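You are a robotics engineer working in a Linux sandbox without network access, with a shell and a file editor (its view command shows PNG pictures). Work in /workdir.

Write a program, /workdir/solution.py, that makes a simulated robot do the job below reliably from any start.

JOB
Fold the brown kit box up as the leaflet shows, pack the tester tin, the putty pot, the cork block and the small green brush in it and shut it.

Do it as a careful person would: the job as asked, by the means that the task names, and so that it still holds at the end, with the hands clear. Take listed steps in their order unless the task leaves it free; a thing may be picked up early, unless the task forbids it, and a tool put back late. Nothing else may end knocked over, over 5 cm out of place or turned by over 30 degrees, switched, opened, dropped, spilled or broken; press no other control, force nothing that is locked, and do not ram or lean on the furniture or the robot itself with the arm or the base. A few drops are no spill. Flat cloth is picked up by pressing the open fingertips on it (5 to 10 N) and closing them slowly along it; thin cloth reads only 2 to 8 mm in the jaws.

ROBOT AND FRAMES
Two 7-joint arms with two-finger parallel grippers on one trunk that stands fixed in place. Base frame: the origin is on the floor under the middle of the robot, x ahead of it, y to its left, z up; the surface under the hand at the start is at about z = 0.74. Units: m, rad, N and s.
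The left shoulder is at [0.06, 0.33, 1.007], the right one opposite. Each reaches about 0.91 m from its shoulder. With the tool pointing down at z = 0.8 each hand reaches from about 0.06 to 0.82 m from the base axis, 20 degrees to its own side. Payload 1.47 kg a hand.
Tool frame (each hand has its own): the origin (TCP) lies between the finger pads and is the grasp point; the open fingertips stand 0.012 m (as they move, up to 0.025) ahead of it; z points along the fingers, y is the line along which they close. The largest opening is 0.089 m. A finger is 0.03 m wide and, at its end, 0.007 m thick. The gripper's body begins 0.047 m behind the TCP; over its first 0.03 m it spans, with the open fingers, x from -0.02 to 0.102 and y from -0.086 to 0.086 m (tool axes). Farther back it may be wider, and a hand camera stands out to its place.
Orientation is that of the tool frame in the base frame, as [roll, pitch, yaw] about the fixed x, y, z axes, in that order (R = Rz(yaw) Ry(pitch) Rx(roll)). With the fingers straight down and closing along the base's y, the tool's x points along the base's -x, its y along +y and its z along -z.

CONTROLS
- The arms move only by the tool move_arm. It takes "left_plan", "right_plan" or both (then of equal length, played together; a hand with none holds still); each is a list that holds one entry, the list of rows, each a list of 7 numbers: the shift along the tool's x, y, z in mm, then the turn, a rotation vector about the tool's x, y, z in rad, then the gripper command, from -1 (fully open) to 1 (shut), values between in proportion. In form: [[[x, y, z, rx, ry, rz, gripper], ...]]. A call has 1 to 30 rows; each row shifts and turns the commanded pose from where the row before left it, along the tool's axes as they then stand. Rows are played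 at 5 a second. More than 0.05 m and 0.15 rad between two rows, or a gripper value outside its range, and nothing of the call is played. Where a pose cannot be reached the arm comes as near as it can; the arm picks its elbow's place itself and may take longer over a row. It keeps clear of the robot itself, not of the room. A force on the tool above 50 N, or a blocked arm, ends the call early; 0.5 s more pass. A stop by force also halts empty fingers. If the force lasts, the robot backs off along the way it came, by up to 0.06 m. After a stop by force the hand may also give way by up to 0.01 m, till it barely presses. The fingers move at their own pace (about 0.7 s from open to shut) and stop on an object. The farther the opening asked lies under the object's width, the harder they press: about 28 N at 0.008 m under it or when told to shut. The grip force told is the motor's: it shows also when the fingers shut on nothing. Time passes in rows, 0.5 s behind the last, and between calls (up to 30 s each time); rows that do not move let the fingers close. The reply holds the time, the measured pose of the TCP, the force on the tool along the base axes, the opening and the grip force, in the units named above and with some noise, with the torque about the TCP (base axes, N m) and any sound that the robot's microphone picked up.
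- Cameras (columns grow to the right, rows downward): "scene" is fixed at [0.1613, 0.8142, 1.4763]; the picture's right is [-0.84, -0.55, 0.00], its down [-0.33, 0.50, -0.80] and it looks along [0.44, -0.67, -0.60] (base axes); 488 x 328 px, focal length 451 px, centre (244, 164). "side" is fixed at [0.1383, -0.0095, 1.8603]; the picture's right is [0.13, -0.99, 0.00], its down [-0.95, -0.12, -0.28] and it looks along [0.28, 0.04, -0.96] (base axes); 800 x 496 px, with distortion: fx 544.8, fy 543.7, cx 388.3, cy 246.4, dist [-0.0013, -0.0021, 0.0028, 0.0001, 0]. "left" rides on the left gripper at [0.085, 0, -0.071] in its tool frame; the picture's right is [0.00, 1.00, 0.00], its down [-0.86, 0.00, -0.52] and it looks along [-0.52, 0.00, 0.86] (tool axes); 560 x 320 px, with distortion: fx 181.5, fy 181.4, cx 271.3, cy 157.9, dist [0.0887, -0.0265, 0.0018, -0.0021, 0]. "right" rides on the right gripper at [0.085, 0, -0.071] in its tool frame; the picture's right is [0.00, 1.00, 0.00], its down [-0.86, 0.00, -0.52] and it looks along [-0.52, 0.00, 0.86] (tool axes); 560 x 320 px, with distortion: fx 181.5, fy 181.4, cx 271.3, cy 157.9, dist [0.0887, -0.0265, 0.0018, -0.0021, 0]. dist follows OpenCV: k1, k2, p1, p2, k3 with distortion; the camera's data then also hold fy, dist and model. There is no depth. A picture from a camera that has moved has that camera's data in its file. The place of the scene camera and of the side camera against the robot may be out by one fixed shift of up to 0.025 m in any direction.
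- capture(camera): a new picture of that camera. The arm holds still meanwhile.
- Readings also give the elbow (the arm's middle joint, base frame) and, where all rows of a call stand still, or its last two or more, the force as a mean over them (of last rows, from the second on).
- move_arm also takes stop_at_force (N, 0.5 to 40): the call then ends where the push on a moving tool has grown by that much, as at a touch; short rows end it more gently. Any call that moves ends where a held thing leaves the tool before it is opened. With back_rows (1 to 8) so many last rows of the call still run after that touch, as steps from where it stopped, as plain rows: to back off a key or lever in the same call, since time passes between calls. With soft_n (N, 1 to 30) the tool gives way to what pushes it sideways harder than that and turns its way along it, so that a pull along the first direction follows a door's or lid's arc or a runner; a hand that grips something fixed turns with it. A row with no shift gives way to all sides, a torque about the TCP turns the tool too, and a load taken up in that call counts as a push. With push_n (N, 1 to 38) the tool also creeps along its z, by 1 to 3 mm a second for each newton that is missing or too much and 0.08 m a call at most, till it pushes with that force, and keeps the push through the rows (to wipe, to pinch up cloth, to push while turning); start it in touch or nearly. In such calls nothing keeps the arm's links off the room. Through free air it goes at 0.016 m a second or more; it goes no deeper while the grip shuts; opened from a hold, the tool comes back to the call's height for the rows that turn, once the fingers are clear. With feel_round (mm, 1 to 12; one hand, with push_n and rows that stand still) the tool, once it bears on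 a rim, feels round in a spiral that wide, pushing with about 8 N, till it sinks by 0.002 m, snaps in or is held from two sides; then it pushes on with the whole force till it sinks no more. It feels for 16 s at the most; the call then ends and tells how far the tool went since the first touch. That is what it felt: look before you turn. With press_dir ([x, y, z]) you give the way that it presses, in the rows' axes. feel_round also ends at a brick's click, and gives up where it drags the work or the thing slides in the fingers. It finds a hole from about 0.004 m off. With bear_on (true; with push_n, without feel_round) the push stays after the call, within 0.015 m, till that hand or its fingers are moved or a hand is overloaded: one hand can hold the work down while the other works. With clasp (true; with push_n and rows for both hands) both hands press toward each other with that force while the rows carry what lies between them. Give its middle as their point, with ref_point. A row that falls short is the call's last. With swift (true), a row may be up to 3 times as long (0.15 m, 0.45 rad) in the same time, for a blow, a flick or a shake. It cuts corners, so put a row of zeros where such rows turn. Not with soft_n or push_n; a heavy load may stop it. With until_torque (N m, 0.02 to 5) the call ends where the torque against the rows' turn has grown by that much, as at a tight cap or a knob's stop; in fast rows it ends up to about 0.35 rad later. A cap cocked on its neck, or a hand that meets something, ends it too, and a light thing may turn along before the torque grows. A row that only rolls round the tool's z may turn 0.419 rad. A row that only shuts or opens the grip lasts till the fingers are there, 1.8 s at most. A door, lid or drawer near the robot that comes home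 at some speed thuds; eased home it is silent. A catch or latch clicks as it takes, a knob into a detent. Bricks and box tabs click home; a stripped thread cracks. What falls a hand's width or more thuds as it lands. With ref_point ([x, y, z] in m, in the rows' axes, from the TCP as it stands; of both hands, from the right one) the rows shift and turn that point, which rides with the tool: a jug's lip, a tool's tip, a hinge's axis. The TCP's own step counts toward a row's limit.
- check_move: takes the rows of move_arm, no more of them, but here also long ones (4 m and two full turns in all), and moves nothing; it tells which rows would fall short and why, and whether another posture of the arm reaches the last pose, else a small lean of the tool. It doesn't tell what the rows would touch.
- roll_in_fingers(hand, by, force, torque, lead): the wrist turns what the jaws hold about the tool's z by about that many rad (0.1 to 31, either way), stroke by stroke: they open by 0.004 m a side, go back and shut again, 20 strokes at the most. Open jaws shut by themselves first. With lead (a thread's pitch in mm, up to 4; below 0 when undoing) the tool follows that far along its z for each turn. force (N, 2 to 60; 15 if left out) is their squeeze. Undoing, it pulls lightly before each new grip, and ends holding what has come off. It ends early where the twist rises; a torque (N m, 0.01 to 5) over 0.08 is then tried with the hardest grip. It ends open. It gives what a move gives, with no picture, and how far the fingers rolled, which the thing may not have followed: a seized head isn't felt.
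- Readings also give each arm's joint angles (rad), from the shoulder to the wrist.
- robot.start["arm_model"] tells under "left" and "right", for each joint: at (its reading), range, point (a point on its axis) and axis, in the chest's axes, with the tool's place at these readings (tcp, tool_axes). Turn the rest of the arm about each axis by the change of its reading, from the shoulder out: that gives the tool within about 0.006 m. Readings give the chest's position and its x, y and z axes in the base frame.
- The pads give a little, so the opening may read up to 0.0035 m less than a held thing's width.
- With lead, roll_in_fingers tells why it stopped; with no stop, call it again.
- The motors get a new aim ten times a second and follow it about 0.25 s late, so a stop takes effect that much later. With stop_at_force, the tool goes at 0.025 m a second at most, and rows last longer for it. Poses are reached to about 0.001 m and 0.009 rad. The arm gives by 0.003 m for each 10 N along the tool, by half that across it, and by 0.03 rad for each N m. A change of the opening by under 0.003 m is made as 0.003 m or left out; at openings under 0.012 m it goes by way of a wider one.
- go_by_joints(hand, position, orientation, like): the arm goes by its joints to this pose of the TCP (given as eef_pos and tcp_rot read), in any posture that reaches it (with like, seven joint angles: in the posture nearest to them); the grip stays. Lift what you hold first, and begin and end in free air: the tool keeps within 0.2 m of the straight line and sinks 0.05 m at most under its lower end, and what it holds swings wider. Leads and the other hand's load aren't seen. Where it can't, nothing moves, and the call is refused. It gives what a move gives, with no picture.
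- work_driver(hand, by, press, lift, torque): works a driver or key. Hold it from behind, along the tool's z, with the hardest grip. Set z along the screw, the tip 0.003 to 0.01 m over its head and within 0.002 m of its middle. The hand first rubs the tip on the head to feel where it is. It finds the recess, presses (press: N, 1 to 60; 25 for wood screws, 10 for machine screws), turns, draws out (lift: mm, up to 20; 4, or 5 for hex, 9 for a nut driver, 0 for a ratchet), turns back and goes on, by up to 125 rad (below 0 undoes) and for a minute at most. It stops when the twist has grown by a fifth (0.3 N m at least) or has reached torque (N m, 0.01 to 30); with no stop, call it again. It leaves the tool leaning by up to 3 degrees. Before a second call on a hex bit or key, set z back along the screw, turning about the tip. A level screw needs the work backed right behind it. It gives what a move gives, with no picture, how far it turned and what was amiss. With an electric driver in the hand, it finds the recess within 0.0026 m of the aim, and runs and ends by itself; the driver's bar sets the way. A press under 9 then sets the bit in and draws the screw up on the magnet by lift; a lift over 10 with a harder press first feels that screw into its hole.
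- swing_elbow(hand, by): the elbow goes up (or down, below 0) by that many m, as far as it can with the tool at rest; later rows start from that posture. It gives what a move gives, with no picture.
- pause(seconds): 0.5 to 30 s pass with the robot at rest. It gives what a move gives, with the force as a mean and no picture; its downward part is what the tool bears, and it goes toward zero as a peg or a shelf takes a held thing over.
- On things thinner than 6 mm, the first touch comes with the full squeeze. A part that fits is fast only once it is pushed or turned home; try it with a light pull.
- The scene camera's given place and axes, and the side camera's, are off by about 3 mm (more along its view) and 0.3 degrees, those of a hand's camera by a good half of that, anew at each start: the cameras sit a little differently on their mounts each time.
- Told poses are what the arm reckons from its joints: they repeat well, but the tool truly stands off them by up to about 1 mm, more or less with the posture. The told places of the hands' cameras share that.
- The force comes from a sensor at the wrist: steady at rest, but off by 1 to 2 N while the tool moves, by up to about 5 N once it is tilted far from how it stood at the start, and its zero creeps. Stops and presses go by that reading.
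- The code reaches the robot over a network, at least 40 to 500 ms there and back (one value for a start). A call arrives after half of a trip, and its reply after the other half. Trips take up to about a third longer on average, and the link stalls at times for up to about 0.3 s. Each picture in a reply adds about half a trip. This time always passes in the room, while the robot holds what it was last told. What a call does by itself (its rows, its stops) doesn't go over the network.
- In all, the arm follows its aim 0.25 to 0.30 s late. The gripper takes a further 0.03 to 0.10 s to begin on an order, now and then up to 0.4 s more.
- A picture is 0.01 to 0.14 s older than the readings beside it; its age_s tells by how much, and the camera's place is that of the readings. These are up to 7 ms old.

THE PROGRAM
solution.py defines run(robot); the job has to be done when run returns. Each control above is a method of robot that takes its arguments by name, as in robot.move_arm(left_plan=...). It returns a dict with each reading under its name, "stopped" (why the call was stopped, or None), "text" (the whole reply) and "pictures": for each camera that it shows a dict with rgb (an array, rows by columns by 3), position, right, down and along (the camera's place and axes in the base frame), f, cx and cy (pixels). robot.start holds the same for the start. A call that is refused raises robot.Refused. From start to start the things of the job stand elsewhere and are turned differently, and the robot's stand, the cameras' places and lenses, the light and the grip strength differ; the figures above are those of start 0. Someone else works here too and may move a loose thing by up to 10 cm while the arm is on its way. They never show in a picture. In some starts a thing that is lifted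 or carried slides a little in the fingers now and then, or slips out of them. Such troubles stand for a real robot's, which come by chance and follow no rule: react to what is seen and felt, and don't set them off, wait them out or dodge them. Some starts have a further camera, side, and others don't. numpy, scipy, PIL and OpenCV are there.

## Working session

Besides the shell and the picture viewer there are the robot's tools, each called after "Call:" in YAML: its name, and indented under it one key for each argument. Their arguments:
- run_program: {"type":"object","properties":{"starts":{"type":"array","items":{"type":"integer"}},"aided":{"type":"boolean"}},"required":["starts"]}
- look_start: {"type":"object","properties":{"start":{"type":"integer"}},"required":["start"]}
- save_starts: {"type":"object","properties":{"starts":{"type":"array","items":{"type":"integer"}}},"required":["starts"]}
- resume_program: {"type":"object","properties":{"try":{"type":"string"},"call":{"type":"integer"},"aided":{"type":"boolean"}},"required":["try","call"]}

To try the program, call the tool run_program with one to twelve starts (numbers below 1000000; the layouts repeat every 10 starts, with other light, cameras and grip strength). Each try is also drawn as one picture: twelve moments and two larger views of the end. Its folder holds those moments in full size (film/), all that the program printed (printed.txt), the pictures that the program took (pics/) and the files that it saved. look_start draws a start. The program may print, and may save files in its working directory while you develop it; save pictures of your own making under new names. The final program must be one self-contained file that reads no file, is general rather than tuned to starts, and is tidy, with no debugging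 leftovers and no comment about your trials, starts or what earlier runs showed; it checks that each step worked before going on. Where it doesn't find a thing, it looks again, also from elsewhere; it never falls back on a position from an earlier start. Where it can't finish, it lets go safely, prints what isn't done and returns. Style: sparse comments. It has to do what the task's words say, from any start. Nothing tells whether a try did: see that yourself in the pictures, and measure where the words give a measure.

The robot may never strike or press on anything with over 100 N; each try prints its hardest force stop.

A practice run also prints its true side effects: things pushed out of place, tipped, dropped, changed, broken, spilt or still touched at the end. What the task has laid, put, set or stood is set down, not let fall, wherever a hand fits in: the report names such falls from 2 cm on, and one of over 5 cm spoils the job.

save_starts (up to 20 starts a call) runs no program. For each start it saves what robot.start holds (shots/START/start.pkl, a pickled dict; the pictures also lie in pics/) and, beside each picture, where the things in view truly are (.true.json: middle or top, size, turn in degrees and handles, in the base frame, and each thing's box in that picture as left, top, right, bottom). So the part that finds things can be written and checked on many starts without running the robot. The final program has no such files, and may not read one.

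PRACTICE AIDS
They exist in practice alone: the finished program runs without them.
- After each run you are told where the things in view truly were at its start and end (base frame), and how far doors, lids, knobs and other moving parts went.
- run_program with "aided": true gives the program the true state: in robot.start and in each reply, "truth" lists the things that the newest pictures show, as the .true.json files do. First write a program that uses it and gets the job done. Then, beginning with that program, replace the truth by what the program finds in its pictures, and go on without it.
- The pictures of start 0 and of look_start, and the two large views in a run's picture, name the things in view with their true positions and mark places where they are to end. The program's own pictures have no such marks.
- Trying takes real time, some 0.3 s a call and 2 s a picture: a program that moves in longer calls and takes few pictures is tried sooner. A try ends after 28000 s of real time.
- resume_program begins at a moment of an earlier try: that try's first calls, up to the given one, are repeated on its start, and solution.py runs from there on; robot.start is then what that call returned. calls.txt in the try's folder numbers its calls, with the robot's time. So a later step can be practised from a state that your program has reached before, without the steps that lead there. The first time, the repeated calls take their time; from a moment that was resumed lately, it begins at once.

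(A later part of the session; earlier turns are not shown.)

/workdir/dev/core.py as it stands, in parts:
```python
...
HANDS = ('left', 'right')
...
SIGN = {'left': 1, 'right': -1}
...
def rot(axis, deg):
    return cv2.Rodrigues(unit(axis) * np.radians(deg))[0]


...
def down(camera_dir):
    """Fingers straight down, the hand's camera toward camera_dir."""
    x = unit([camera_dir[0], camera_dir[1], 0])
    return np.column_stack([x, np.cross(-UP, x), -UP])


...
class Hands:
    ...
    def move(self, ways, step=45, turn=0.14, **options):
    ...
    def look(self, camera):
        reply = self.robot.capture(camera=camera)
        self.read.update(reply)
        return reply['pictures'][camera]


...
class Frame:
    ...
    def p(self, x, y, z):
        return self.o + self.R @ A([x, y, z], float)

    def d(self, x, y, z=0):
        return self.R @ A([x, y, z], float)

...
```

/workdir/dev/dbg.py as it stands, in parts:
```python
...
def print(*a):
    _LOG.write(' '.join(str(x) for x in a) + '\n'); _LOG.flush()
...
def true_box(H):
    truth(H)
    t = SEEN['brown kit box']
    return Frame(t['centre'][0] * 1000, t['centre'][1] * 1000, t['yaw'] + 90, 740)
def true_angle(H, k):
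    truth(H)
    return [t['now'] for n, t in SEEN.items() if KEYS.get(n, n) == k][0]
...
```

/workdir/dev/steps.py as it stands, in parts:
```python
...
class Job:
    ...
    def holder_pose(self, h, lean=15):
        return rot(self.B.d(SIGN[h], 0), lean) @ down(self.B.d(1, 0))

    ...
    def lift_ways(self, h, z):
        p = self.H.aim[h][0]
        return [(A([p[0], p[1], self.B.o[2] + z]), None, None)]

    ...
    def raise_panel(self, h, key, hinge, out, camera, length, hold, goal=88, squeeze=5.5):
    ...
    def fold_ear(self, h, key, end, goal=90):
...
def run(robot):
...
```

View /workdir/tmp/m.png

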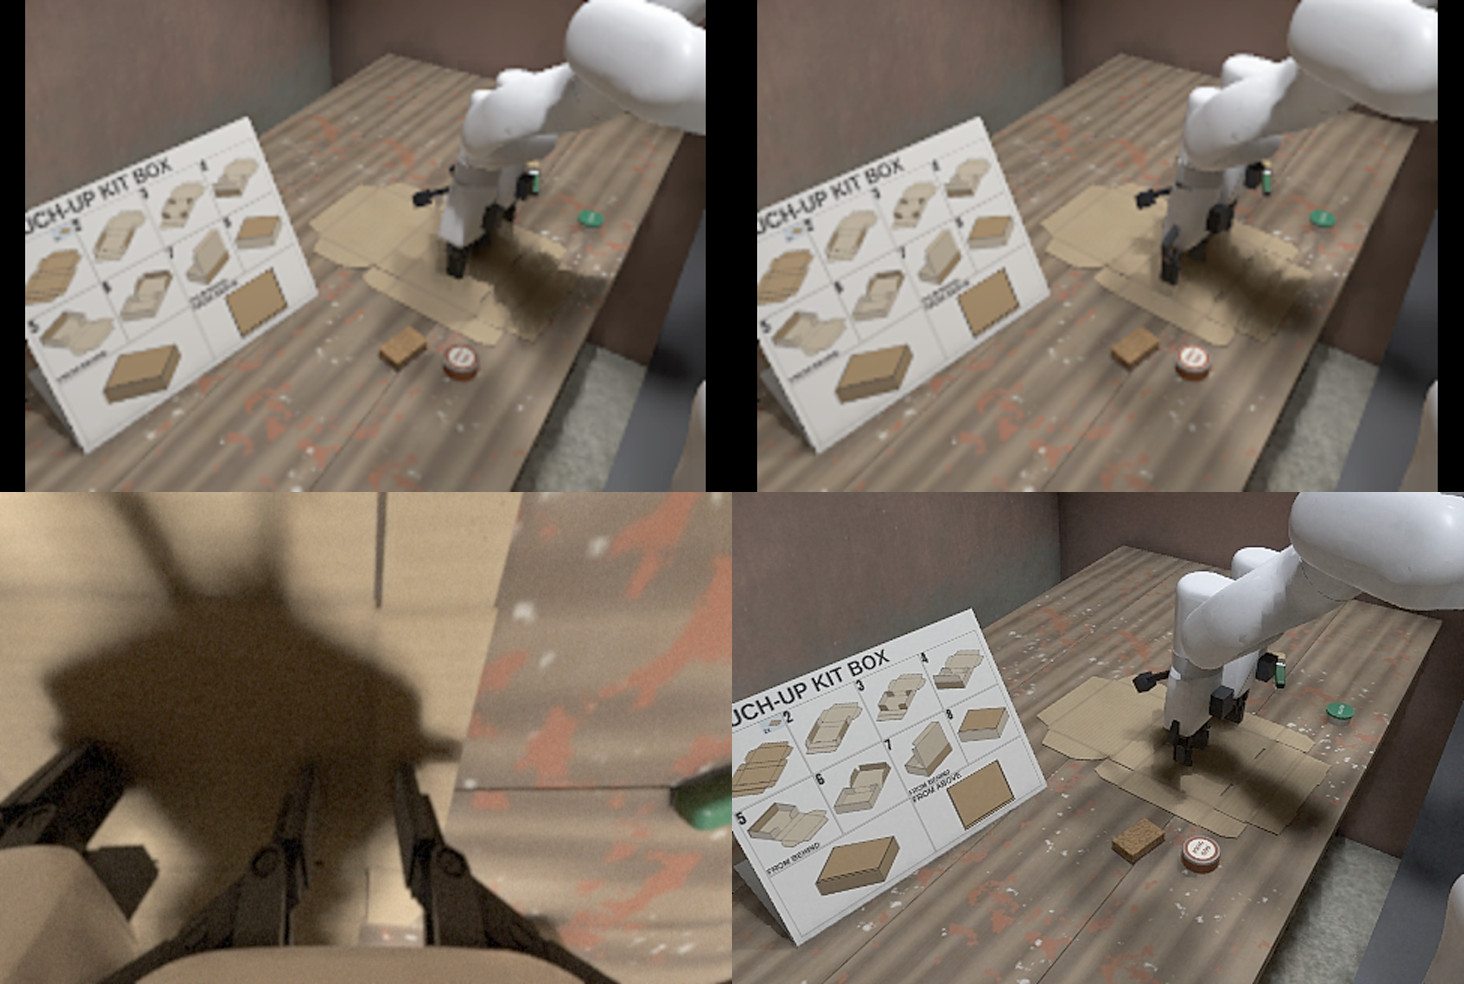

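```bash
cd /workdir; ls; ls dev runs; cat dev/core.py; echo ------; cat dev/dbg.py; echo ------; cat dev/steps.py
```

```text
dev
pics
runs
shots
solution.py
start0
tmp
dev:
core.py
dbg.py
e1.py
e2.py
e3.py
e4.py
e5.py
e6.py
fitk.py
kin.py
lib0.py
lib1.py
mont.py
steps.py
top.py
vis.py

runs:
002_start0
003_start0
004_start0
005_start0
006_start0
007_start0
008_start0
009_start0
010_start0
import numpy as np, cv2
from scipy.spatial.transform import Rotation as Rot

A = np.array
HANDS = ('left', 'right')
OTHER = {'left': 'right', 'right': 'left'}
SIGN = {'left': 1, 'right': -1}
UP = A([0.0, 0.0, 1.0])
OPEN = 88.8


def unit(v):
    v = A(v, float)
    return v / np.linalg.norm(v)


def rot(axis, deg):
    return cv2.Rodrigues(unit(axis) * np.radians(deg))[0]


def sind(a):
    return np.sin(np.radians(a))


def cosd(a):
    return np.cos(np.radians(a))


def down(camera_dir):
    """Fingers straight down, the hand's camera toward camera_dir."""
    x = unit([camera_dir[0], camera_dir[1], 0])
    return np.column_stack([x, np.cross(-UP, x), -UP])


def tip_depth(width):
    return np.sqrt(54.7 ** 2 - (width / 2 - 9.4) ** 2) - 29.5


class Hands:
    """Both arms; poses are (TCP in mm, rotation, opening in mm)."""

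    def __init__(self, robot):
        self.robot = robot
        self.read = dict(robot.start)
        self.reply = robot.start
        self.aim = {}
        for h in HANDS:
            shut = self.read[h + '_grip_force'] > 5
            self.aim[h] = (*self.pose(h), 0.0 if shut else self.width(h))

    def pose(self, h):
        return (A(self.read[h + '_eef_pos']) * 1000,
                Rot.from_euler('xyz', self.read[h + '_tcp_rot']).as_matrix())

    def width(self, h):
        return self.read[h + '_grip_width'] * 1000

    def force(self, h):
        return A(self.reply.get(h + '_mean force', self.read[h + '_wrist_force']))

    def take(self, reply):
        self.read.update(reply)
        self.reply = reply
        return reply

    def track(self, h, ways, step, turn):
        p, R, w = self.aim[h]
        out = []
        for q, Q, v in ways:
            q = p if q is None else A(q, float)
            Q = R if Q is None else Q
            w = w if v is None else v
            rv = Rot.from_matrix(R.T @ Q).as_rotvec()
            n = max(1, int(np.ceil(max(np.linalg.norm(q - p) / step, np.linalg.norm(rv) / turn))))
            out += [(p + (q - p) * i / n, R @ cv2.Rodrigues(rv * i / n)[0], w) for i in range(1, n + 1)]
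            p, R = q, Q
        return out

    def rows(self, h, track):
        p, R, _ = self.aim[h]
        out = []
        for q, Q, w in track:
            grip = np.clip(1 - 2 * w / OPEN, -1, 1)
            out.append([float(x) for x in (*(R.T @ (q - p)), *Rot.from_matrix(R.T @ Q).as_rotvec(), grip)])
            p, R = q, Q
        return [out]

    def move(self, ways, step=45, turn=0.14, **options):
        if options.get('swift'):
            step, turn = max(step, 80), max(turn, 0.36)
        tracks = {h: self.track(h, v, step, turn) for h, v in ways.items()}
        n = max(map(len, tracks.values()))
        tracks = {h: t + t[-1:] * (n - len(t)) for h, t in tracks.items()}
        for i in range(0, n, 30):
            part = {h: t[i:i + 30] for h, t in tracks.items()}
            reply = self.take(self.robot.move_arm(**{h + '_plan': self.rows(h, t) for h, t in part.items()}, **options))
            self.aim.update({h: t[-1] for h, t in part.items()})
            self.resync(part, reply['stopped'])
            if reply['stopped']:
                print('stopped:', reply['stopped'][:90])
                return False
        return True

    def resync(self, moved, stopped):
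        for h in HANDS:
            p, R = self.pose(h)
            q, Q, w = self.aim[h]
            load = np.linalg.norm(self.force(h))
            off = np.linalg.norm(p - q)
            twist = np.linalg.norm(Rot.from_matrix(Q.T @ R).as_rotvec())
            if stopped or off > 3 + 0.9 * load or twist > 0.04 + 0.004 * load:
                if not stopped:
                    print('fell short', h, np.round(p - q, 1), round(twist, 3), self.read[h + '_joint angles'])
                self.aim[h] = (p, R, w)
            elif h in moved and load < 1.2:
                self.aim[h] = (q + 0.25 * (p - q), Q, w)

    def look(self, camera):
        reply = self.robot.capture(camera=camera)
        self.read.update(reply)
        return reply['pictures'][camera]


STAY = (None, None, None)


class Frame:
    """The box's axes: x toward the lid, y to the left, z up from the table; mm."""

    def __init__(self, x, y, yaw, z):
        self.o = A([x, y, z], float)
        self.yaw = yaw
        self.R = rot(UP, yaw)

    def p(self, x, y, z):
        return self.o + self.R @ A([x, y, z], float)

    def d(self, x, y, z=0):
        return self.R @ A([x, y, z], float)

    def local(self, p):
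        return self.R.T @ (A(p) - self.o)
------
np.set_printoptions(precision=1, suppress=True, linewidth=170)
_LOG = open('log.txt', 'w')
def print(*a):
    _LOG.write(' '.join(str(x) for x in a) + '\n'); _LOG.flush()
KEYS = {'right side': 'rs', 'left side': 'ls', 'right front ear': 'rfe', 'left front ear': 'lfe', 'right back ear': 'rbe',
        'left back ear': 'lbe', 'front wall': 'fw', 'wall top': 'wt', 'inner wall': 'iw', 'back wall': 'bw', 'lid': 'lid',
        'right lid wing': 'rw', 'left lid wing': 'lw'}
SEEN = {}
def truth(H):
    T = {t['name'].replace('brown kit box ', ''): t for t in H.read.get('truth', [])}
    SEEN.update(T)
    return T
def true_box(H):
    truth(H)
    t = SEEN['brown kit box']
    return Frame(t['centre'][0] * 1000, t['centre'][1] * 1000, t['yaw'] + 90, 740)
def true_angle(H, k):
    truth(H)
    return [t['now'] for n, t in SEEN.items() if KEYS.get(n, n) == k][0]
_calls = [0]
def note(H, B, tag, hands=HANDS):
    out = '%5.1f %-9s' % (H.read['t'], tag)
    for h in hands:
        p, R = H.pose(h)
        out += ' %s%s F%s w%.0f' % (h[0], B.local(p + R[:, 2] * tip_depth(H.width(h))), B.R.T @ H.force(h), H.width(h))
    T = truth(H)
    for n, t in sorted(T.items()):
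        if 'now' in t and abs(t['now']) > 0.6:
            out += ' %s=%.0f' % (KEYS.get(n, n), t['now'])
    bx = T.get('brown kit box')
    if bx:
        out += ' box%s %.0f t%s' % (np.round(B.local(A(bx['centre']) * 1000)), bx['yaw'] + 90 - B.yaw, bx['tilt'])
    extra = [l for l in H.reply['text'].split('\n') if not l.startswith(('t:', 'left', 'right', 'chest', 'stopped'))]
    print(out, *extra)
------
CARD = 2.8


def shut_tip(p, R):
    return (A(p, float) - R[:, 2] * tip_depth(0), R, 0)


class Job:
    def __init__(self, robot):
        self.H = Hands(robot)
        self.B = true_box(self.H)

    def holder_pose(self, h, lean=15):
        return rot(self.B.d(SIGN[h], 0), lean) @ down(self.B.d(1, 0))

    def press_ways(self, h, x, y, R, force=25, brace=(0, 0)):
        p = shut_tip(self.B.p(x, y, CARD + 1), R)[0]
        radial = unit([p[0] - 60, p[1] - 330 * SIGN[h], 0])
        q = p - force * (0.48 * UP + 0.24 * radial)
        return [(p + 3 * UP, R, 0), ((p + q) / 2, R, 0), (q, R, 0), (q + 0.6 * self.B.d(*brace), R, 0)]

    def lift_ways(self, h, z):
        p = self.H.aim[h][0]
        return [(A([p[0], p[1], self.B.o[2] + z]), None, None)]

    def pad_pose(self, hinge, out, camera):
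        """Poses of the outer finger's pad edge, given as (outward, up) from the hinge's foot."""
        R = rot(np.cross(out, UP), -2.5) @ down(camera)
        side = np.sign(R[:, 1] @ out)

        def at(u, z, w=OPEN):
            return (hinge + out * u + UP * z - R @ A([0, side * w / 2, tip_depth(w)]), R, w)

        def where(h):
            p, Q = self.H.pose(h)
            w = self.H.width(h)
            d = p + Q @ A([0, side * w / 2, tip_depth(w)]) - hinge
            return d @ out, d[2]
        return at, where

    def raise_panel(self, h, key, hinge, out, camera, length, hold, goal=88, squeeze=5.5):
        H, B, o = self.H, self.B, OTHER[h]
        at, where = self.pad_pose(B.p(*hinge, 0), B.d(*out), B.d(*camera))
        Rh = self.holder_pose(o)
        H.move({h: self.lift_ways(h, 105) + [at(length + 10, 85), at(length + 10, 15)],
                o: self.lift_ways(o, 105) + [shut_tip(B.p(*hold, 80), Rh), shut_tip(B.p(*hold, 15), Rh)]}, swift=True)
        note(H, B, 'near')
        H.move({o: self.press_ways(o, *hold, Rh, brace=4 * A(out)) + [STAY],
                h: [at(length + 8, 4), at(length + 7, -1.3), at(length + 3, -1.3), at(length - 1, -1.3), at(length - squeeze, -1.3), STAY]})
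        note(H, B, 'edge')
        edge, z0 = where(h)
        print('edge', edge, z0)
        u0 = edge - length
        z0 -= 0.7

        def arc(t, pre, low=0, w=OPEN):
            return at(u0 + length * cosd(t) + 1.4 * sind(t) - pre, z0 + length * sind(t) + 1.4 * (1 - cosd(t)) - low, w)
        H.move({h: [arc(t, squeeze - max(0, t - 28) / 12) for t in (0, 3, 7, 12, 18, 25, 32, 40, 48, 56)]})
        note(H, B, 'lifted')
        low = 14
        ways = [arc(47, 1), arc(38, -1), arc(36, -5, 0, 40), arc(36, -5, low, 40), arc(40, 2, low, 40)]
        ways += [arc(t, 3, low, 40) for t in (50, 60, 70, 80, 90)]
        r = length - low + 1.5

        def bend(t):
            return at(u0 + 1.4 / sind(t) + r * cosd(t) / sind(t) - 3, r, 40)
        push = goal + 12
        for i in range(3):
            H.move({h: ways + [bend(push)]})
            note(H, B, 'push %.0f' % push)
            H.move({h: [at(u0 + 16, r, 40)]})
            H.look(h)
            note(H, B, 'free')
            rest = true_angle(H, key)
            if rest > goal - 1.5:
                break
            push += goal - rest
            ways = [bend(90)]

    def fold_ear(self, h, key, end, goal=90):
        H, B, s = self.H, self.B, SIGN[h]
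        R = down(B.d(1, 0))

        def at(t, gap=0, z=22):
            along = A([end * cosd(t), -s * sind(t)])
            normal = A([end * sind(t), s * cosd(t)])
            corner = A([15 * np.clip(normal[0] * 8, -1, 1), 7 * np.clip(normal[1] * 8, -1, 1)])
            c = A([end * 73.2, s * 106.5]) + 36 * along + (1.4 + gap) * normal + corner
            return shut_tip(B.p(*c, z), R)
        ways = [at(0, 12, 70), at(0, 12)] + [at(t) for t in (5, 20, 35, 50, 65, 80, 92)]
        push = goal + 14
        for i in range(3):
            H.move({h: ways + [at(push, -1)]})
            note(H, B, 'ear %.0f' % push, [h])
            H.move({h: [at(85, 12)]})
            H.look(h)
            note(H, B, 'free', [h])
            rest = true_angle(H, key)
            if rest > goal - 3:
                break
            push += goal - rest
            ways = [at(90)]
        H.move({h: [at(85, 12, 70)]})


def run(robot):
    J = Job(robot)
    H = J.H
    B = J.B
    H.move({h: [(B.p(0, SIGN[h] * 170, 200), down(B.d(0, -SIGN[h])), None), (B.p(0, SIGN[h] * 120, 150), down(B.d(1, 0)), None)] for h in HANDS}, swift=True)
    note(H, B, 'turned'); print(H.read['left_joint angles'], H.read['right_joint angles'])
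    H.look('left'); H.look('right')
    for h in ('right', 'left'):
        s = SIGN[h]
        J.B = true_box(H)
        J.raise_panel(h, h[0] + 's', (0, s * 106.5), (0, s), (1, 0), 49, (0, -s * 45))
        print(H.read['left_joint angles'], H.read['right_joint angles'])
    H.look('scene')
```

```bash
cd /workdir; cat dev/kin.py; echo -----; cat dev/vis.py; echo -----; cat dev/mont.py; echo; cat runs/010_start0/log.txt | tail -40; nproc
```

```text
class Arm:
    def __init__(s, model, chest):
        s.q0 = A(model['at']); s.lim = A(model['range'])
        s.pt = A(model['point']) + chest; s.ax = A(model['axis'])
        s.ax /= np.linalg.norm(s.ax, axis=1)[:, None]
        s.tcp = A(model['tcp']) + chest
        s.R0 = Rot.from_matrix(A(model['tool_axes']).T).as_matrix()
    def fk(s, q):
        R, t = np.eye(3), np.zeros(3)
        pts, axes = [], []
        for p, a, d in zip(s.pt, s.ax, A(q) - s.q0):
            pts.append(R @ p + t); axes.append(R @ a)
            Q = cv2.Rodrigues(a * d)[0]
            t = R @ (p - Q @ p) + t; R = R @ Q
        p = R @ s.tcp + t
        pts, axes = A(pts), A(axes)
        J = np.vstack([np.cross(axes, p - pts).T, axes.T])
        return p, R @ s.R0, J, pts
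-----
import numpy as np, cv2, json
A=np.array
def load(path):
    c=json.load(open(path+'.json'))
    c={k:(A(v) if isinstance(v,list) else v) for k,v in c.items()}
    c['rgb']=cv2.imread(path+'.png')[...,::-1].copy()
    return c
def project(c,P):
    d=A(P,float)-c['position']
    z=d@c['along']; z=np.where(z>1e-3,z,1e-3)
    x=d@c['right']/z; y=d@c['down']/z
    if 'dist' in c:
        k1,k2,p1,p2,k3=c['dist']
        r2=x*x+y*y
        bad=r2>3.2
        k=1+k1*r2+k2*r2**2+k3*r2**3
        x,y=x*k+2*p1*x*y+p2*(r2+2*x*x), y*k+p1*(r2+2*y*y)+2*p2*x*y
        x=np.where(bad,1e3,x)
    return np.stack([c['f']*x+c['cx'], c.get('fy',c['f'])*y+c['cy']],-1)
def rect(c,o,ang,xr,yr,res,z):
    X=A([np.cos(ang),np.sin(ang),0]);Y=A([-np.sin(ang),np.cos(ang),0])
    xs=np.arange(xr[1],xr[0],-res); ys=np.arange(yr[1],yr[0],-res)
    P=A([o[0],o[1],z])+xs[:,None,None]*X+ys[None,:,None]*Y
    uv=project(c,P).astype(np.float32)
    return cv2.remap(c['rgb'],uv[...,0],uv[...,1],cv2.INTER_CUBIC)
def grid(im,xr,yr,res,st=0.02):
    im=im.copy()
    for x in np.arange(np.ceil(xr[0]/st)*st,xr[1],st):
        r=int(round((xr[1]-x)/res)); im[r:r+1,::4]=(0,255,255); cv2.putText(im,'%d'%round(x*1000),(2,r-2),0,.4,(255,255,0),1)
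    for y in np.arange(np.ceil(yr[0]/st)*st,yr[1],st):
        r=int(round((yr[1]-y)/res)); im[::4,r:r+1]=(0,255,255); cv2.putText(im,'%d'%round(y*1000),(r+2,12),0,.4,(255,255,0),1)
    return im
-----
import sys, glob, cv2, numpy as np, os
# mont.py RUN [filter] [cols] [width] [from] [to]
run=sorted(glob.glob('/workdir/runs/%03d_*'%int(sys.argv[1])))[0]
flt=sys.argv[2] if len(sys.argv)>2 else ''
cols=int(sys.argv[3]) if len(sys.argv)>3 else 3
W=int(sys.argv[4]) if len(sys.argv)>4 else 560
fs=[f for f in sorted(glob.glob(run+'/pics/*.png'),key=lambda f:int(os.path.basename(f).split('_')[0])) if any(k in os.path.basename(f) for k in flt.split(',')) and not os.path.basename(f).startswith('000')]
a=int(sys.argv[5]) if len(sys.argv)>5 else 0
b=int(sys.argv[6]) if len(sys.argv)>6 else None
fs=fs[a:b]
H=int(W*0.6)
ims=[]
for f in fs:
    im=cv2.imread(f); k=min(W/im.shape[1],H/im.shape[0])
    im=(255*(im/255.)**0.75).astype(np.uint8)
    im=cv2.resize(im,None,fx=k,fy=k,interpolation=cv2.INTER_CUBIC)
    c=np.zeros((H,W,3),np.uint8); c[:im.shape[0],:im.shape[1]]=im[:H,:W]
    cv2.putText(c,os.path.basename(f)[:-4],(4,16),0,.55,(0,255,255),2); ims.append(c)
while len(ims)%cols: ims.append(ims[0]*0)
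cv2.imwrite('/workdir/tmp/m.png',np.vstack([np.hstack(ims[i:i+cols]) for i in range(0,len(ims),cols)]))
print(len(fs))

  2.7 turned    l[  0.5 120.2 137.7] F[ 0.1 -0.1  0.3] w89 r[   0.8 -120.4  137.1] F[-0.3 -0.1 -0.1] w89 box[0. 0. 1.] 0 t0
[1.042, 0.267, -0.559, 1.984, 0.173, 0.932, 0.332] [1.471, 0.162, -1.134, 2.19, 0.188, 0.892, 0.297]
  4.8 near      l[ 0.2 45.1 14.5] F[0.3 0.  0.2] w0 r[  -0.3 -121.7   16.5] F[-0.3  0.2  0.2] w89 box[0. 0. 1.] 0 t0
  6.7 edge      l[-1.  45.4  2.4] F[-0.9  3.9 16.9] w0 r[   0.9 -111.1    1.8] F[-0.9 -8.7  4.1] w89 box[0. 0. 1.] 0 t0
edge 48.99033819600135 -0.24735441884990905
fell short right [ -3.3 -21.5 -24. ] 0.023 [1.199, 0.471, -0.813, 2.236, 0.63, 0.66, 0.009]
  9.0 lifted    l[-0.3 46.5  2.6] F[-3.4  8.3 18.4] w0 r[  -1.9 -109.4   17.1] F[  0.7 -11.1  -8.7] w86 rs=1 box[-0.  1.  1.] 0 t0
fell short right [ -3.7 -30.  -30.6] 0.022 [1.199, 0.471, -0.813, 2.236, 0.63, 0.66, 0.009]
  9.9 push 100  l[-0.4 46.6  2.6] F[-3.3  8.4 18.5] w0 r[  -1.7 -109.3   17.2] F[  0.7 -11.2  -8.7] w86 rs=1 box[-0.  1.  1.] 0 t0
fell short right [  0.1   2.7 -24.4] 0.006 [1.215, 0.461, -0.817, 2.231, 0.621, 0.656, 0.017]
 11.4 free      l[-0.3 46.4  2.4] F[-0.6  3.6 17.2] w0 r[  0.  -99.9  13. ] F[-0.2  0.2  0.2] w40 rs=1 box[-0.  1.  1.] 0 t0
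fell short right [ 18.6 268.8 -24.4] 0.006 [1.213, 0.461, -0.817, 2.231, 0.621, 0.656, 0.017]
 12.5 push 187  l[-0.3 46.4  2.4] F[-0.6  3.5 17.1] w0 r[ -0.1 -99.9  13. ] F[-0.2 -0.   0.4] w40 rs=1 box[-0.  1.  1.] 0 t0
fell short right [  0.    2.7 -24.4] 0.006 [1.213, 0.461, -0.817, 2.231, 0.621, 0.656, 0.017]
 13.4 free      l[-0.3 46.3  2.4] F[-0.6  3.4 17.1] w0 r[ -0.1 -99.9  13. ] F[-0.2 -0.   0.4] w40 rs=1 box[-0.  1.  1.] 0 t0
fell short right [ -1.6 -20.2 -24.4] 0.006 [1.213, 0.461, -0.817, 2.231, 0.621, 0.656, 0.017]
 14.5 push 274  l[-0.3 46.3  2.4] F[-0.4  3.5 17.2] w0 r[ -0.1 -99.9  13. ] F[-0.4  0.1  0.4] w40 rs=1 box[-0.  1.  1.] 0 t0
fell short right [  0.    2.7 -24.4] 0.006 [1.213, 0.461, -0.817, 2.231, 0.621, 0.656, 0.017]
 15.4 free      l[-0.3 46.3  2.4] F[-0.4  3.4 17.1] w0 r[ -0.1 -99.9  13. ] F[-0.3  0.1  0.4] w40 rs=1 box[-0.  1.  1.] 0 t0
[1.133, 0.719, -0.489, 1.712, 0.129, 0.932, 0.579] [1.213, 0.461, -0.817, 2.231, 0.621, 0.656, 0.017]
stopped: stopped in row 2 (right hand): the force on the tool passed its limit at 50 N (the reading
 16.8 near      l[-5.6 44.1 29.4] F[-0.1  0.2 -0.1] w0 r[   0.9 -101.    24.5] F[-0.1 -0.2  0.4] w40 rs=1 box[-1. -0.  2.] 0 t0 stops so far: 1, the hardest at 50 N
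fell short left [ -6.6 -41.2  28.6] 0.201 [1.08, 0.586, -0.471, 1.866, 0.168, 0.834, 0.483]
fell short right [  2.  -55.5  31. ] 0.267 [1.257, 0.463, -0.848, 2.206, 0.557, 0.689, 0.093]
 18.3 edge      l[-3.7 66.6 29.4] F[ 0.1 -0.1 -0.1] w89 r[  0.9 -94.7  22. ] F[-0.3 -0.1  0.2] w0 rs=1 box[-1. -0.  2.] 0 t0 stops so far: 1, the hardest at 50 N
edge 3.9154914755616983 36.38681690622218
 21.2 lifted    l[ 0.1 42.5 79. ] F[-0.1  0.1 -0.1] w89 r[  0.9 -94.6  22. ] F[-0.2 -0.1  0.2] w0 rs=1 box[-1. -0.  2.] 0 t0 stops so far: 1, the hardest at 50 N
 24.2 push 100  l[-0.1 33.6 37.4] F[0.  0.  0.2] w40 r[  1.  -94.9  21.9] F[-0.3 -0.   0.2] w0 rs=1 box[-1. -0.  2.] 0 t0 stops so far: 1, the hardest at 50 N
 25.3 free      l[-0.4 58.1 37.1] F[ 0.2  0.2 -0.1] w40 r[  0.9 -94.9  21.9] F[-0.2 -0.   0.1] w0 rs=1 box[-1. -0.  2.] 0 t0 stops so far: 1, the hardest at 50 N
 27.6 push 188  l[  0.1 287.6  37.7] F[ 0.  -0.2 -0.2] w40 r[  1.  -94.6  22. ] F[-0.2  0.2  0.3] w0 rs=1 box[-1. -0.  2.] 0 t0 stops so far: 1, the hardest at 50 N
 29.5 free      l[-0.3 57.7 36.9] F[ 0.2  0.1 -0.1] w40 r[  0.9 -94.6  22. ] F[-0.3  0.1  0.2] w0 rs=1 box[-1. -0.  2.] 0 t0 stops so far: 1, the hardest at 50 N
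 30.9 push 276  l[-0.6 32.8 36.5] F[-0.   0.1  0.1] w40 r[  0.9 -94.7  22. ] F[-0.1  0.2  0.3] w0 rs=1 box[-1. -0.  2.] 0 t0 stops so far: 1, the hardest at 50 N
 31.9 free      l[ 0.3 57.8 37.9] F[-0.1 -0.1  0.1] w40 r[  0.9 -94.7  22. ] F[-0.1 -0.   0.2] w0 rs=1 box[-1. -0.  2.] 0 t0 stops so far: 1, the hardest at 50 N
[0.969, 0.485, -0.387, 1.943, 0.314, 0.747, 0.318] [1.257, 0.461, -0.846, 2.206, 0.557, 0.689, 0.093]
2
```

View /workdir/start0/pics/000_side.png

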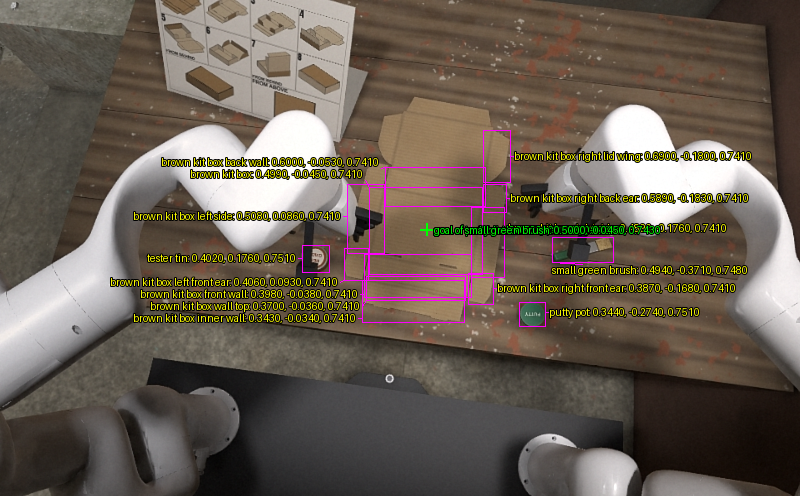

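```bash
cd /workdir; ls start0 start0/pics pics tmp shots/0 shots/0/pics; cat runs/009_start0/log.txt | tail -30; cat runs/010_start0/calls.txt | head
```

```text
pics:

shots/0:
pics
start.pkl

shots/0/pics:
000_left.json
000_left.png
000_left.true.json
000_right.json
000_right.png
000_right.true.json
000_scene.json
000_scene.png
000_scene.true.json
000_side.json
000_side.png
000_side.true.json

start0:
pics

start0/pics:
000_left.json
000_left.png
000_right.json
000_right.png
000_scene.json
000_scene.png
000_side.json
000_side.png

tmp:
a.png
b.png
l1.png
m.png
m1.png
m2.png
30 tip[   0.6 -146.    21.8] r [   0.8 -102.2   36.5] F[ 0.2 -6.1 -1.7] bw=1 ls=2 rs=12 box[1. 7. 6.] 0 t2
60 tip[  -0.4 -126.8   42.9] r [ -0.4 -83.   57.8] F[-0.2 -0.   0.2] ls=1 box[2. 7. 1.] 0 t0
regrip tip[  -0.2 -146.3   17.6] r [  -0.2 -102.6   32.5] F[-0.2  0.1 -0.1] ls=1 box[2. 7. 1.] 0 t0
90 tip[   0.1 -102.6   34.4] r [  0.1 -58.8  49.3] F[-0.2  0.   0.1] ls=1 box[2. 7. 1.] 0 t0
over 0 tip[  -0.1 -102.4   35.7] r [ -0.1 -58.7  50.6] F[-0.2 -0.   0.2] ls=1 box[2. 7. 1.] 0 t0
free tip[   0.2 -122.2   35.4] r [  0.2 -78.5  50.3] F[-0.2  0.1  0.3] ls=1 box[2. 7. 1.] 0 t0
over 6 tip[  0.6 -95.7  35.2] r [  0.5 -52.   50.1] F[-0.3 -0.   0.3] ls=1 box[2. 7. 1.] 0 t0
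free tip[  -0.2 -121.5   35.6] r [ -0.3 -77.8  50.5] F[-0.1  0.1  0.3] ls=1 box[2. 7. 1.] 0 t0
over 10 tip[  0.4 -92.4  35.4] r [  0.4 -48.7  50.3] F[-0.2  0.   0.2] ls=1 box[2. 7. 1.] 0 t0
free tip[  -0.  -121.5   35.5] r [ -0.1 -77.8  50.4] F[-0.2 -0.   0.3] ls=1 box[2. 7. 1.] 0 t0
over 13 tip[  0.5 -88.8  35.4] r [  0.4 -45.1  50.3] F[-0.3 -0.4  0.2] ls=1 box[2. 7. 1.] 0 t0
free tip[   0.2 -121.7   35.5] r [  0.1 -78.   50.4] F[-0.4 -0.1  0.1] ls=1 box[2. 7. 1.] 0 t0
wait tip[   0.2 -121.7   35.4] r [  0.1 -78.   50.3] F[-0.4 -0.1 -0. ] ls=1 box[2. 7. 1.] 0 t0
  stopped: stopped in row 5 (right hand): the force on the tool changed by as muc
press      r [  0.2 -53.7  25.8] F[ 0.  -1.2 15. ] ls=1 box[0. 0. 1.] 0 t0
table tip[  2.9 163.3   1.2] l [  2.8 119.6  16.1] F[-0.2  0.2  0.1] ls=1 box[0. 0. 1.] 0 t0
push tip[  3.3 149.7   7.5] l [  3.  106.   22.5] F[-0.1  0.1 -0.1] ls=1 box[0. 0. 1.] 0 t0
30 tip[  3.  137.1  32.7] l [ 2.8 93.4 47.7] F[-0.   0.1 -0.2] ls=1 box[0. 0. 1.] 0 t0
60 tip[  3.1 121.7  51.6] l [ 2.9 78.  66.6] F[ 0. -0.  0.] ls=1 box[0. 0. 1.] 0 t0
regrip tip[  2.9 141.6  26.3] l [ 2.7 97.8 41.2] F[ 0.1  0.1 -0.2] ls=1 box[0. 0. 1.] 0 t0
90 tip[ 3.3 97.8 43.7] l [ 3.1 54.2 58.7] F[ 0.1  0.1 -0. ] ls=1 box[0. 0. 1.] 0 t0
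over 0 tip[ 3.1 98.  42.2] l [ 2.9 54.2 57.1] F[-0.   0.3  0.1] ls=1 box[0. 0. 1.] 0 t0
free tip[  3.1 116.9  42.6] l [ 2.8 73.2 57.5] F[-0.2  0.1  0. ] ls=1 box[0. 0. 1.] 0 t0
over 6 tip[ 3.5 91.5 42.2] l [ 3.3 47.7 57.2] F[0.  0.  0.1] ls=1 box[0. 0. 1.] 0 t0
free tip[  3.1 116.9  42.7] l [ 2.9 73.2 57.7] F[-0.   0.1  0. ] ls=1 box[0. 0. 1.] 0 t0
over 10 tip[ 3.1 87.3 42.9] l [ 2.9 43.6 57.8] F[-0.1  0.1  0. ] ls=1 box[0. 0. 1.] 0 t0
free tip[  2.4 117.4  42.5] l [ 2.3 73.7 57.5] F[-0.2  0.1 -0. ] ls=1 box[0. 0. 1.] 0 t0
over 13 tip[ 2.9 84.5 42.6] l [ 2.7 40.8 57.7] F[-0.1  1.2  0.2] ls=1 box[0. 0. 1.] 0 t0
free tip[  3.  116.7  42.7] l [ 2.8 73.  57.7] F[-0.  -0.1 -0.1] ls=1 box[0. 0. 1.] 0 t0
wait tip[  3.  116.7  42.6] l [ 2.8 73.  57.6] F[-0.1 -0.2 -0.2] ls=1 box[0. 0. 1.] 0 t0
1 2.7 s move_arm
2 2.8 s capture
3 3.0 s capture
4 4.8 s move_arm
5 6.7 s move_arm
6 9.0 s move_arm
7 9.9 s move_arm
8 11.4 s move_arm
9 11.5 s capture
10 12.5 s move_arm
```

```bash
cd /workdir; python3 - <<'E'
import re
s=open('dev/core.py').read()
s=s.replace('''                print('stopped:', reply['stopped'][:90])
                return False
''','''                print('stopped:', reply['stopped'][:120])
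                if STRICT and 'stop_at_force' not in options:
                    raise Abort
                return False
''')
s=s.replace('''self.read[h + '_joint angles'])
                self.aim[h] = (p, R, w)''','''self.read[h + '_joint angles'])
                    if STRICT:
                        raise Abort
                self.aim[h] = (p, R, w)''')
s=s.replace("OPEN = 88.8\n","OPEN = 88.8\nSTRICT = True\n\n\nclass Abort(Exception):\n    pass\n")
open('dev/core.py','w').write(s)
s=open('dev/steps.py').read()
s=s.replace('''    def holder_pose(self, h, lean=15):
        return rot(self.B.d(SIGN[h], 0), lean)''','''    def holder_pose(self, h, lean=25):
        return rot(self.B.d(-SIGN[h], 0), lean)''')
s=s.replace("force=25, brace","force=30, brace")
s=s.replace('''            rest = true_angle(H, key)
            if rest > goal - 1.5:
                break
''','''            rest = true_angle(H, key)
            if rest > goal - 1.5:
                break
            if rest < 55:
                raise Abort
''')
s=s.replace('''            if rest > goal - 3:
                break
''','''            if rest > goal - 3:
                break
            if rest < 55:
                raise Abort
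''')
s=s[:s.index('def run(robot)')]+'''def run(robot):
    try:
        main(robot)
    except Abort:
        print('abort')
        robot.capture(camera='scene')


def main(robot):
    J = Job(robot)
    H = J.H
    B = J.B
    H.move({h: [(B.p(0, SIGN[h] * 170, 200), down(B.d(0, -SIGN[h])), None), (B.p(0, SIGN[h] * 120, 150), down(B.d(1, 0)), None)] for h in HANDS}, swift=True)
    H.look('left'); H.look('right')
    for h in ('right', 'left'):
        s = SIGN[h]
        J.B = true_box(H)
        J.raise_panel(h, h[0] + 's', (0, s * 106.5), (0, s), (1, 0), 49, (0, -s * 25))
    J.B = true_box(H)
    H.move({'left': J.lift_ways('left', 100)})
    J.fold_ear('left', 'lfe', -1)
    J.fold_ear('left', 'lbe', 1)
    H.look('scene')
'''
open('dev/steps.py','w').write(s)
E
cat dev/core.py dev/dbg.py dev/steps.py > solution.py
```

```text
(no output)
```

Call:
run_program:
  starts: [0]
  aided: true

```text
start 0: the program ran to its end; ended at 14 s after 10 calls; force stops 0; side effects: kit box is still touched; picture: runs/011_start0/film.png
truly, at the start (base frame, m): brown kit box middle [0.499, -0.045, 0.741], turned -94.0 degrees; tester tin middle [0.402, 0.176, 0.751], turned 90.0 degrees; brown kit box inside top [0.5, -0.045, 0.743], turned -94.0 degrees; putty pot middle [0.344, -0.274, 0.751], turned 96.0 degrees; cork block middle [0.491, 0.198, 0.75], turned 76.0 degrees; small green brush middle [0.494, -0.371, 0.748], turned -67.0 degrees; brown kit box right side middle [0.489, -0.176, 0.741], turned to 0.0 degrees (shut 90.0, open 0.0); brown kit box right front ear middle [0.387, -0.168, 0.741], turned to -0.0 degrees (shut 90.0, open 0.0); brown kit box right back ear middle [0.589, -0.183, 0.741], turned to 0.0 degrees (shut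 90.0, open 0.0); brown kit box left front ear middle [0.406, 0.093, 0.741], turned to -0.0 degrees (shut 90.0, open 0.0); brown kit box right lid wing middle [0.69, -0.18, 0.741], turned to 0.0 degrees (shut 90.0, open 0.0); brown kit box front wall middle [0.398, -0.038, 0.741], turned to -0.0 degrees (shut 90.0, open 0.0); brown kit box back wall middle [0.6, -0.053, 0.741], turned to -0.0 degrees (shut 90.0, open 0.0); brown kit box wall top middle [0.37, -0.036, 0.741], turned to -0.0 degrees (shut 90.0, open 0.0); brown kit box left side middle [0.508, 0.086, 0.741], turned to 0.0 degrees (shut 90.0, open 0.0); brown kit box inner wall middle [0.343, -0.034, 0.741], turned to -0.0 degrees (shut 90.0, open 0.0)
truly, at the end (base frame, m): brown kit box middle [0.499, -0.045, 0.741], turned -94.0 degrees; tester tin middle [0.402, 0.176, 0.751], turned 90.0 degrees; brown kit box inside top [0.5, -0.045, 0.743], turned -94.0 degrees; putty pot middle [0.344, -0.274, 0.751], turned 96.0 degrees; cork block middle [0.491, 0.198, 0.75], turned 76.0 degrees; small green brush middle [0.494, -0.371, 0.748], turned -67.0 degrees; brown kit box right side middle [0.489, -0.176, 0.744], turned to 6.1 degrees (shut 90.0, open 0.0); brown kit box left side middle [0.508, 0.085, 0.741], turned to 0.0 degrees (shut 90.0, open 0.0); brown kit box front wall middle [0.398, -0.038, 0.742], turned to 0.0 degrees (shut 90.0, open 0.0); brown kit box back wall middle [0.6, -0.053, 0.741], turned to 0.0 degrees (shut 90.0, open 0.0); brown kit box right back ear middle [0.59, -0.183, 0.744], turned to 0.0 degrees (shut 90.0, open 0.0); brown kit box right front ear middle [0.387, -0.168, 0.744], turned to 0.0 degrees (shut 90.0, open 0.0); brown kit box wall top middle [0.37, -0.036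, 0.742], turned to -0.0 degrees (shut 90.0, open 0.0); brown kit box left back ear middle [0.609, 0.078, 0.742], turned to 0.0 degrees (shut 90.0, open 0.0); brown kit box left front ear middle [0.406, 0.093, 0.742], turned to 0.0 degrees (shut 90.0, open 0.0); brown kit box inner wall middle [0.343, -0.034, 0.742], turned to -0.0 degrees (shut 90.0, open 0.0)
truly, parts that move: brown kit box right side turns from 90 (shut) to 0 (open) degrees: 0 at the start, 0 to 6.1 on the way, 6.1 at the end; brown kit box right front ear turns from 90 (shut) to 0 (open) degrees: -0 at the start, -0 to -0 on the way, 0 at the end; brown kit box right back ear turns from 90 (shut) to 0 (open) degrees: 0 at the start, 0 to 0 on the way, 0 at the end; brown kit box left front ear turns from 90 (shut) to 0 (open) degrees: -0 at the start, -0 to -0 on the way, 0 at the end; brown kit box right lid wing turns from 90 (shut) to 0 (open) degrees: 0 at the start, 0 to 0 on the way, 0 at the end; brown kit box front wall turns from 90 (shut) to 0 (open) degrees: -0 at the start, -0 to -0 on the way, 0 at the end; brown kit box back wall turns from 90 (shut) to 0 (open) degrees: -0 at the start, -0 to -0 on the way, 0 at the end; brown kit box wall top turns from 90 (shut) to 0 (open) degrees: -0 at the start, -0 to -0 on the way, -0 at the end
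```

```bash
cd /workdir; cat runs/011*/log.txt
```

```text
  4.8 near      l[-0.1 24.8 14.8] F[0.5 0.3 0.7] w0 r[   0.  -121.4   17. ] F[-0.3  0.1  0. ] w89 box[0. 0. 1.] 0 t0
  6.7 edge      l[-0.7 25.3  2.9] F[-2.6  3.1 22. ] w0 r[   0.6 -110.8    1.4] F[ 0.4 -7.6  2.9] w89 box[0. 0. 1.] 0 t0
edge 48.89065557818059 -0.060411919021476024
  9.4 lifted    l[-0.7 25.4  2.9] F[-2.7  2.9 22. ] w0 r[ -0.  -87.7  42.7] F[-0.4  0.2 -0.1] w89 rs=6 box[0. 0. 1.] 0 t0
 12.3 push 100  l[-0.7 25.3  2.9] F[-2.1  2.3 20.8] w0 r[ -0.1 -78.9  37.5] F[-0.2 -0.1  0.2] w40 rs=6 box[0. 0. 1.] 0 t0
 13.4 free      l[-0.7 25.3  2.9] F[-1.9  2.5 20.5] w0 r[  -0.6 -102.5   37.6] F[-0.2  0.2  0.3] w40 rs=6 box[0. 0. 1.] 0 t0
abort
```

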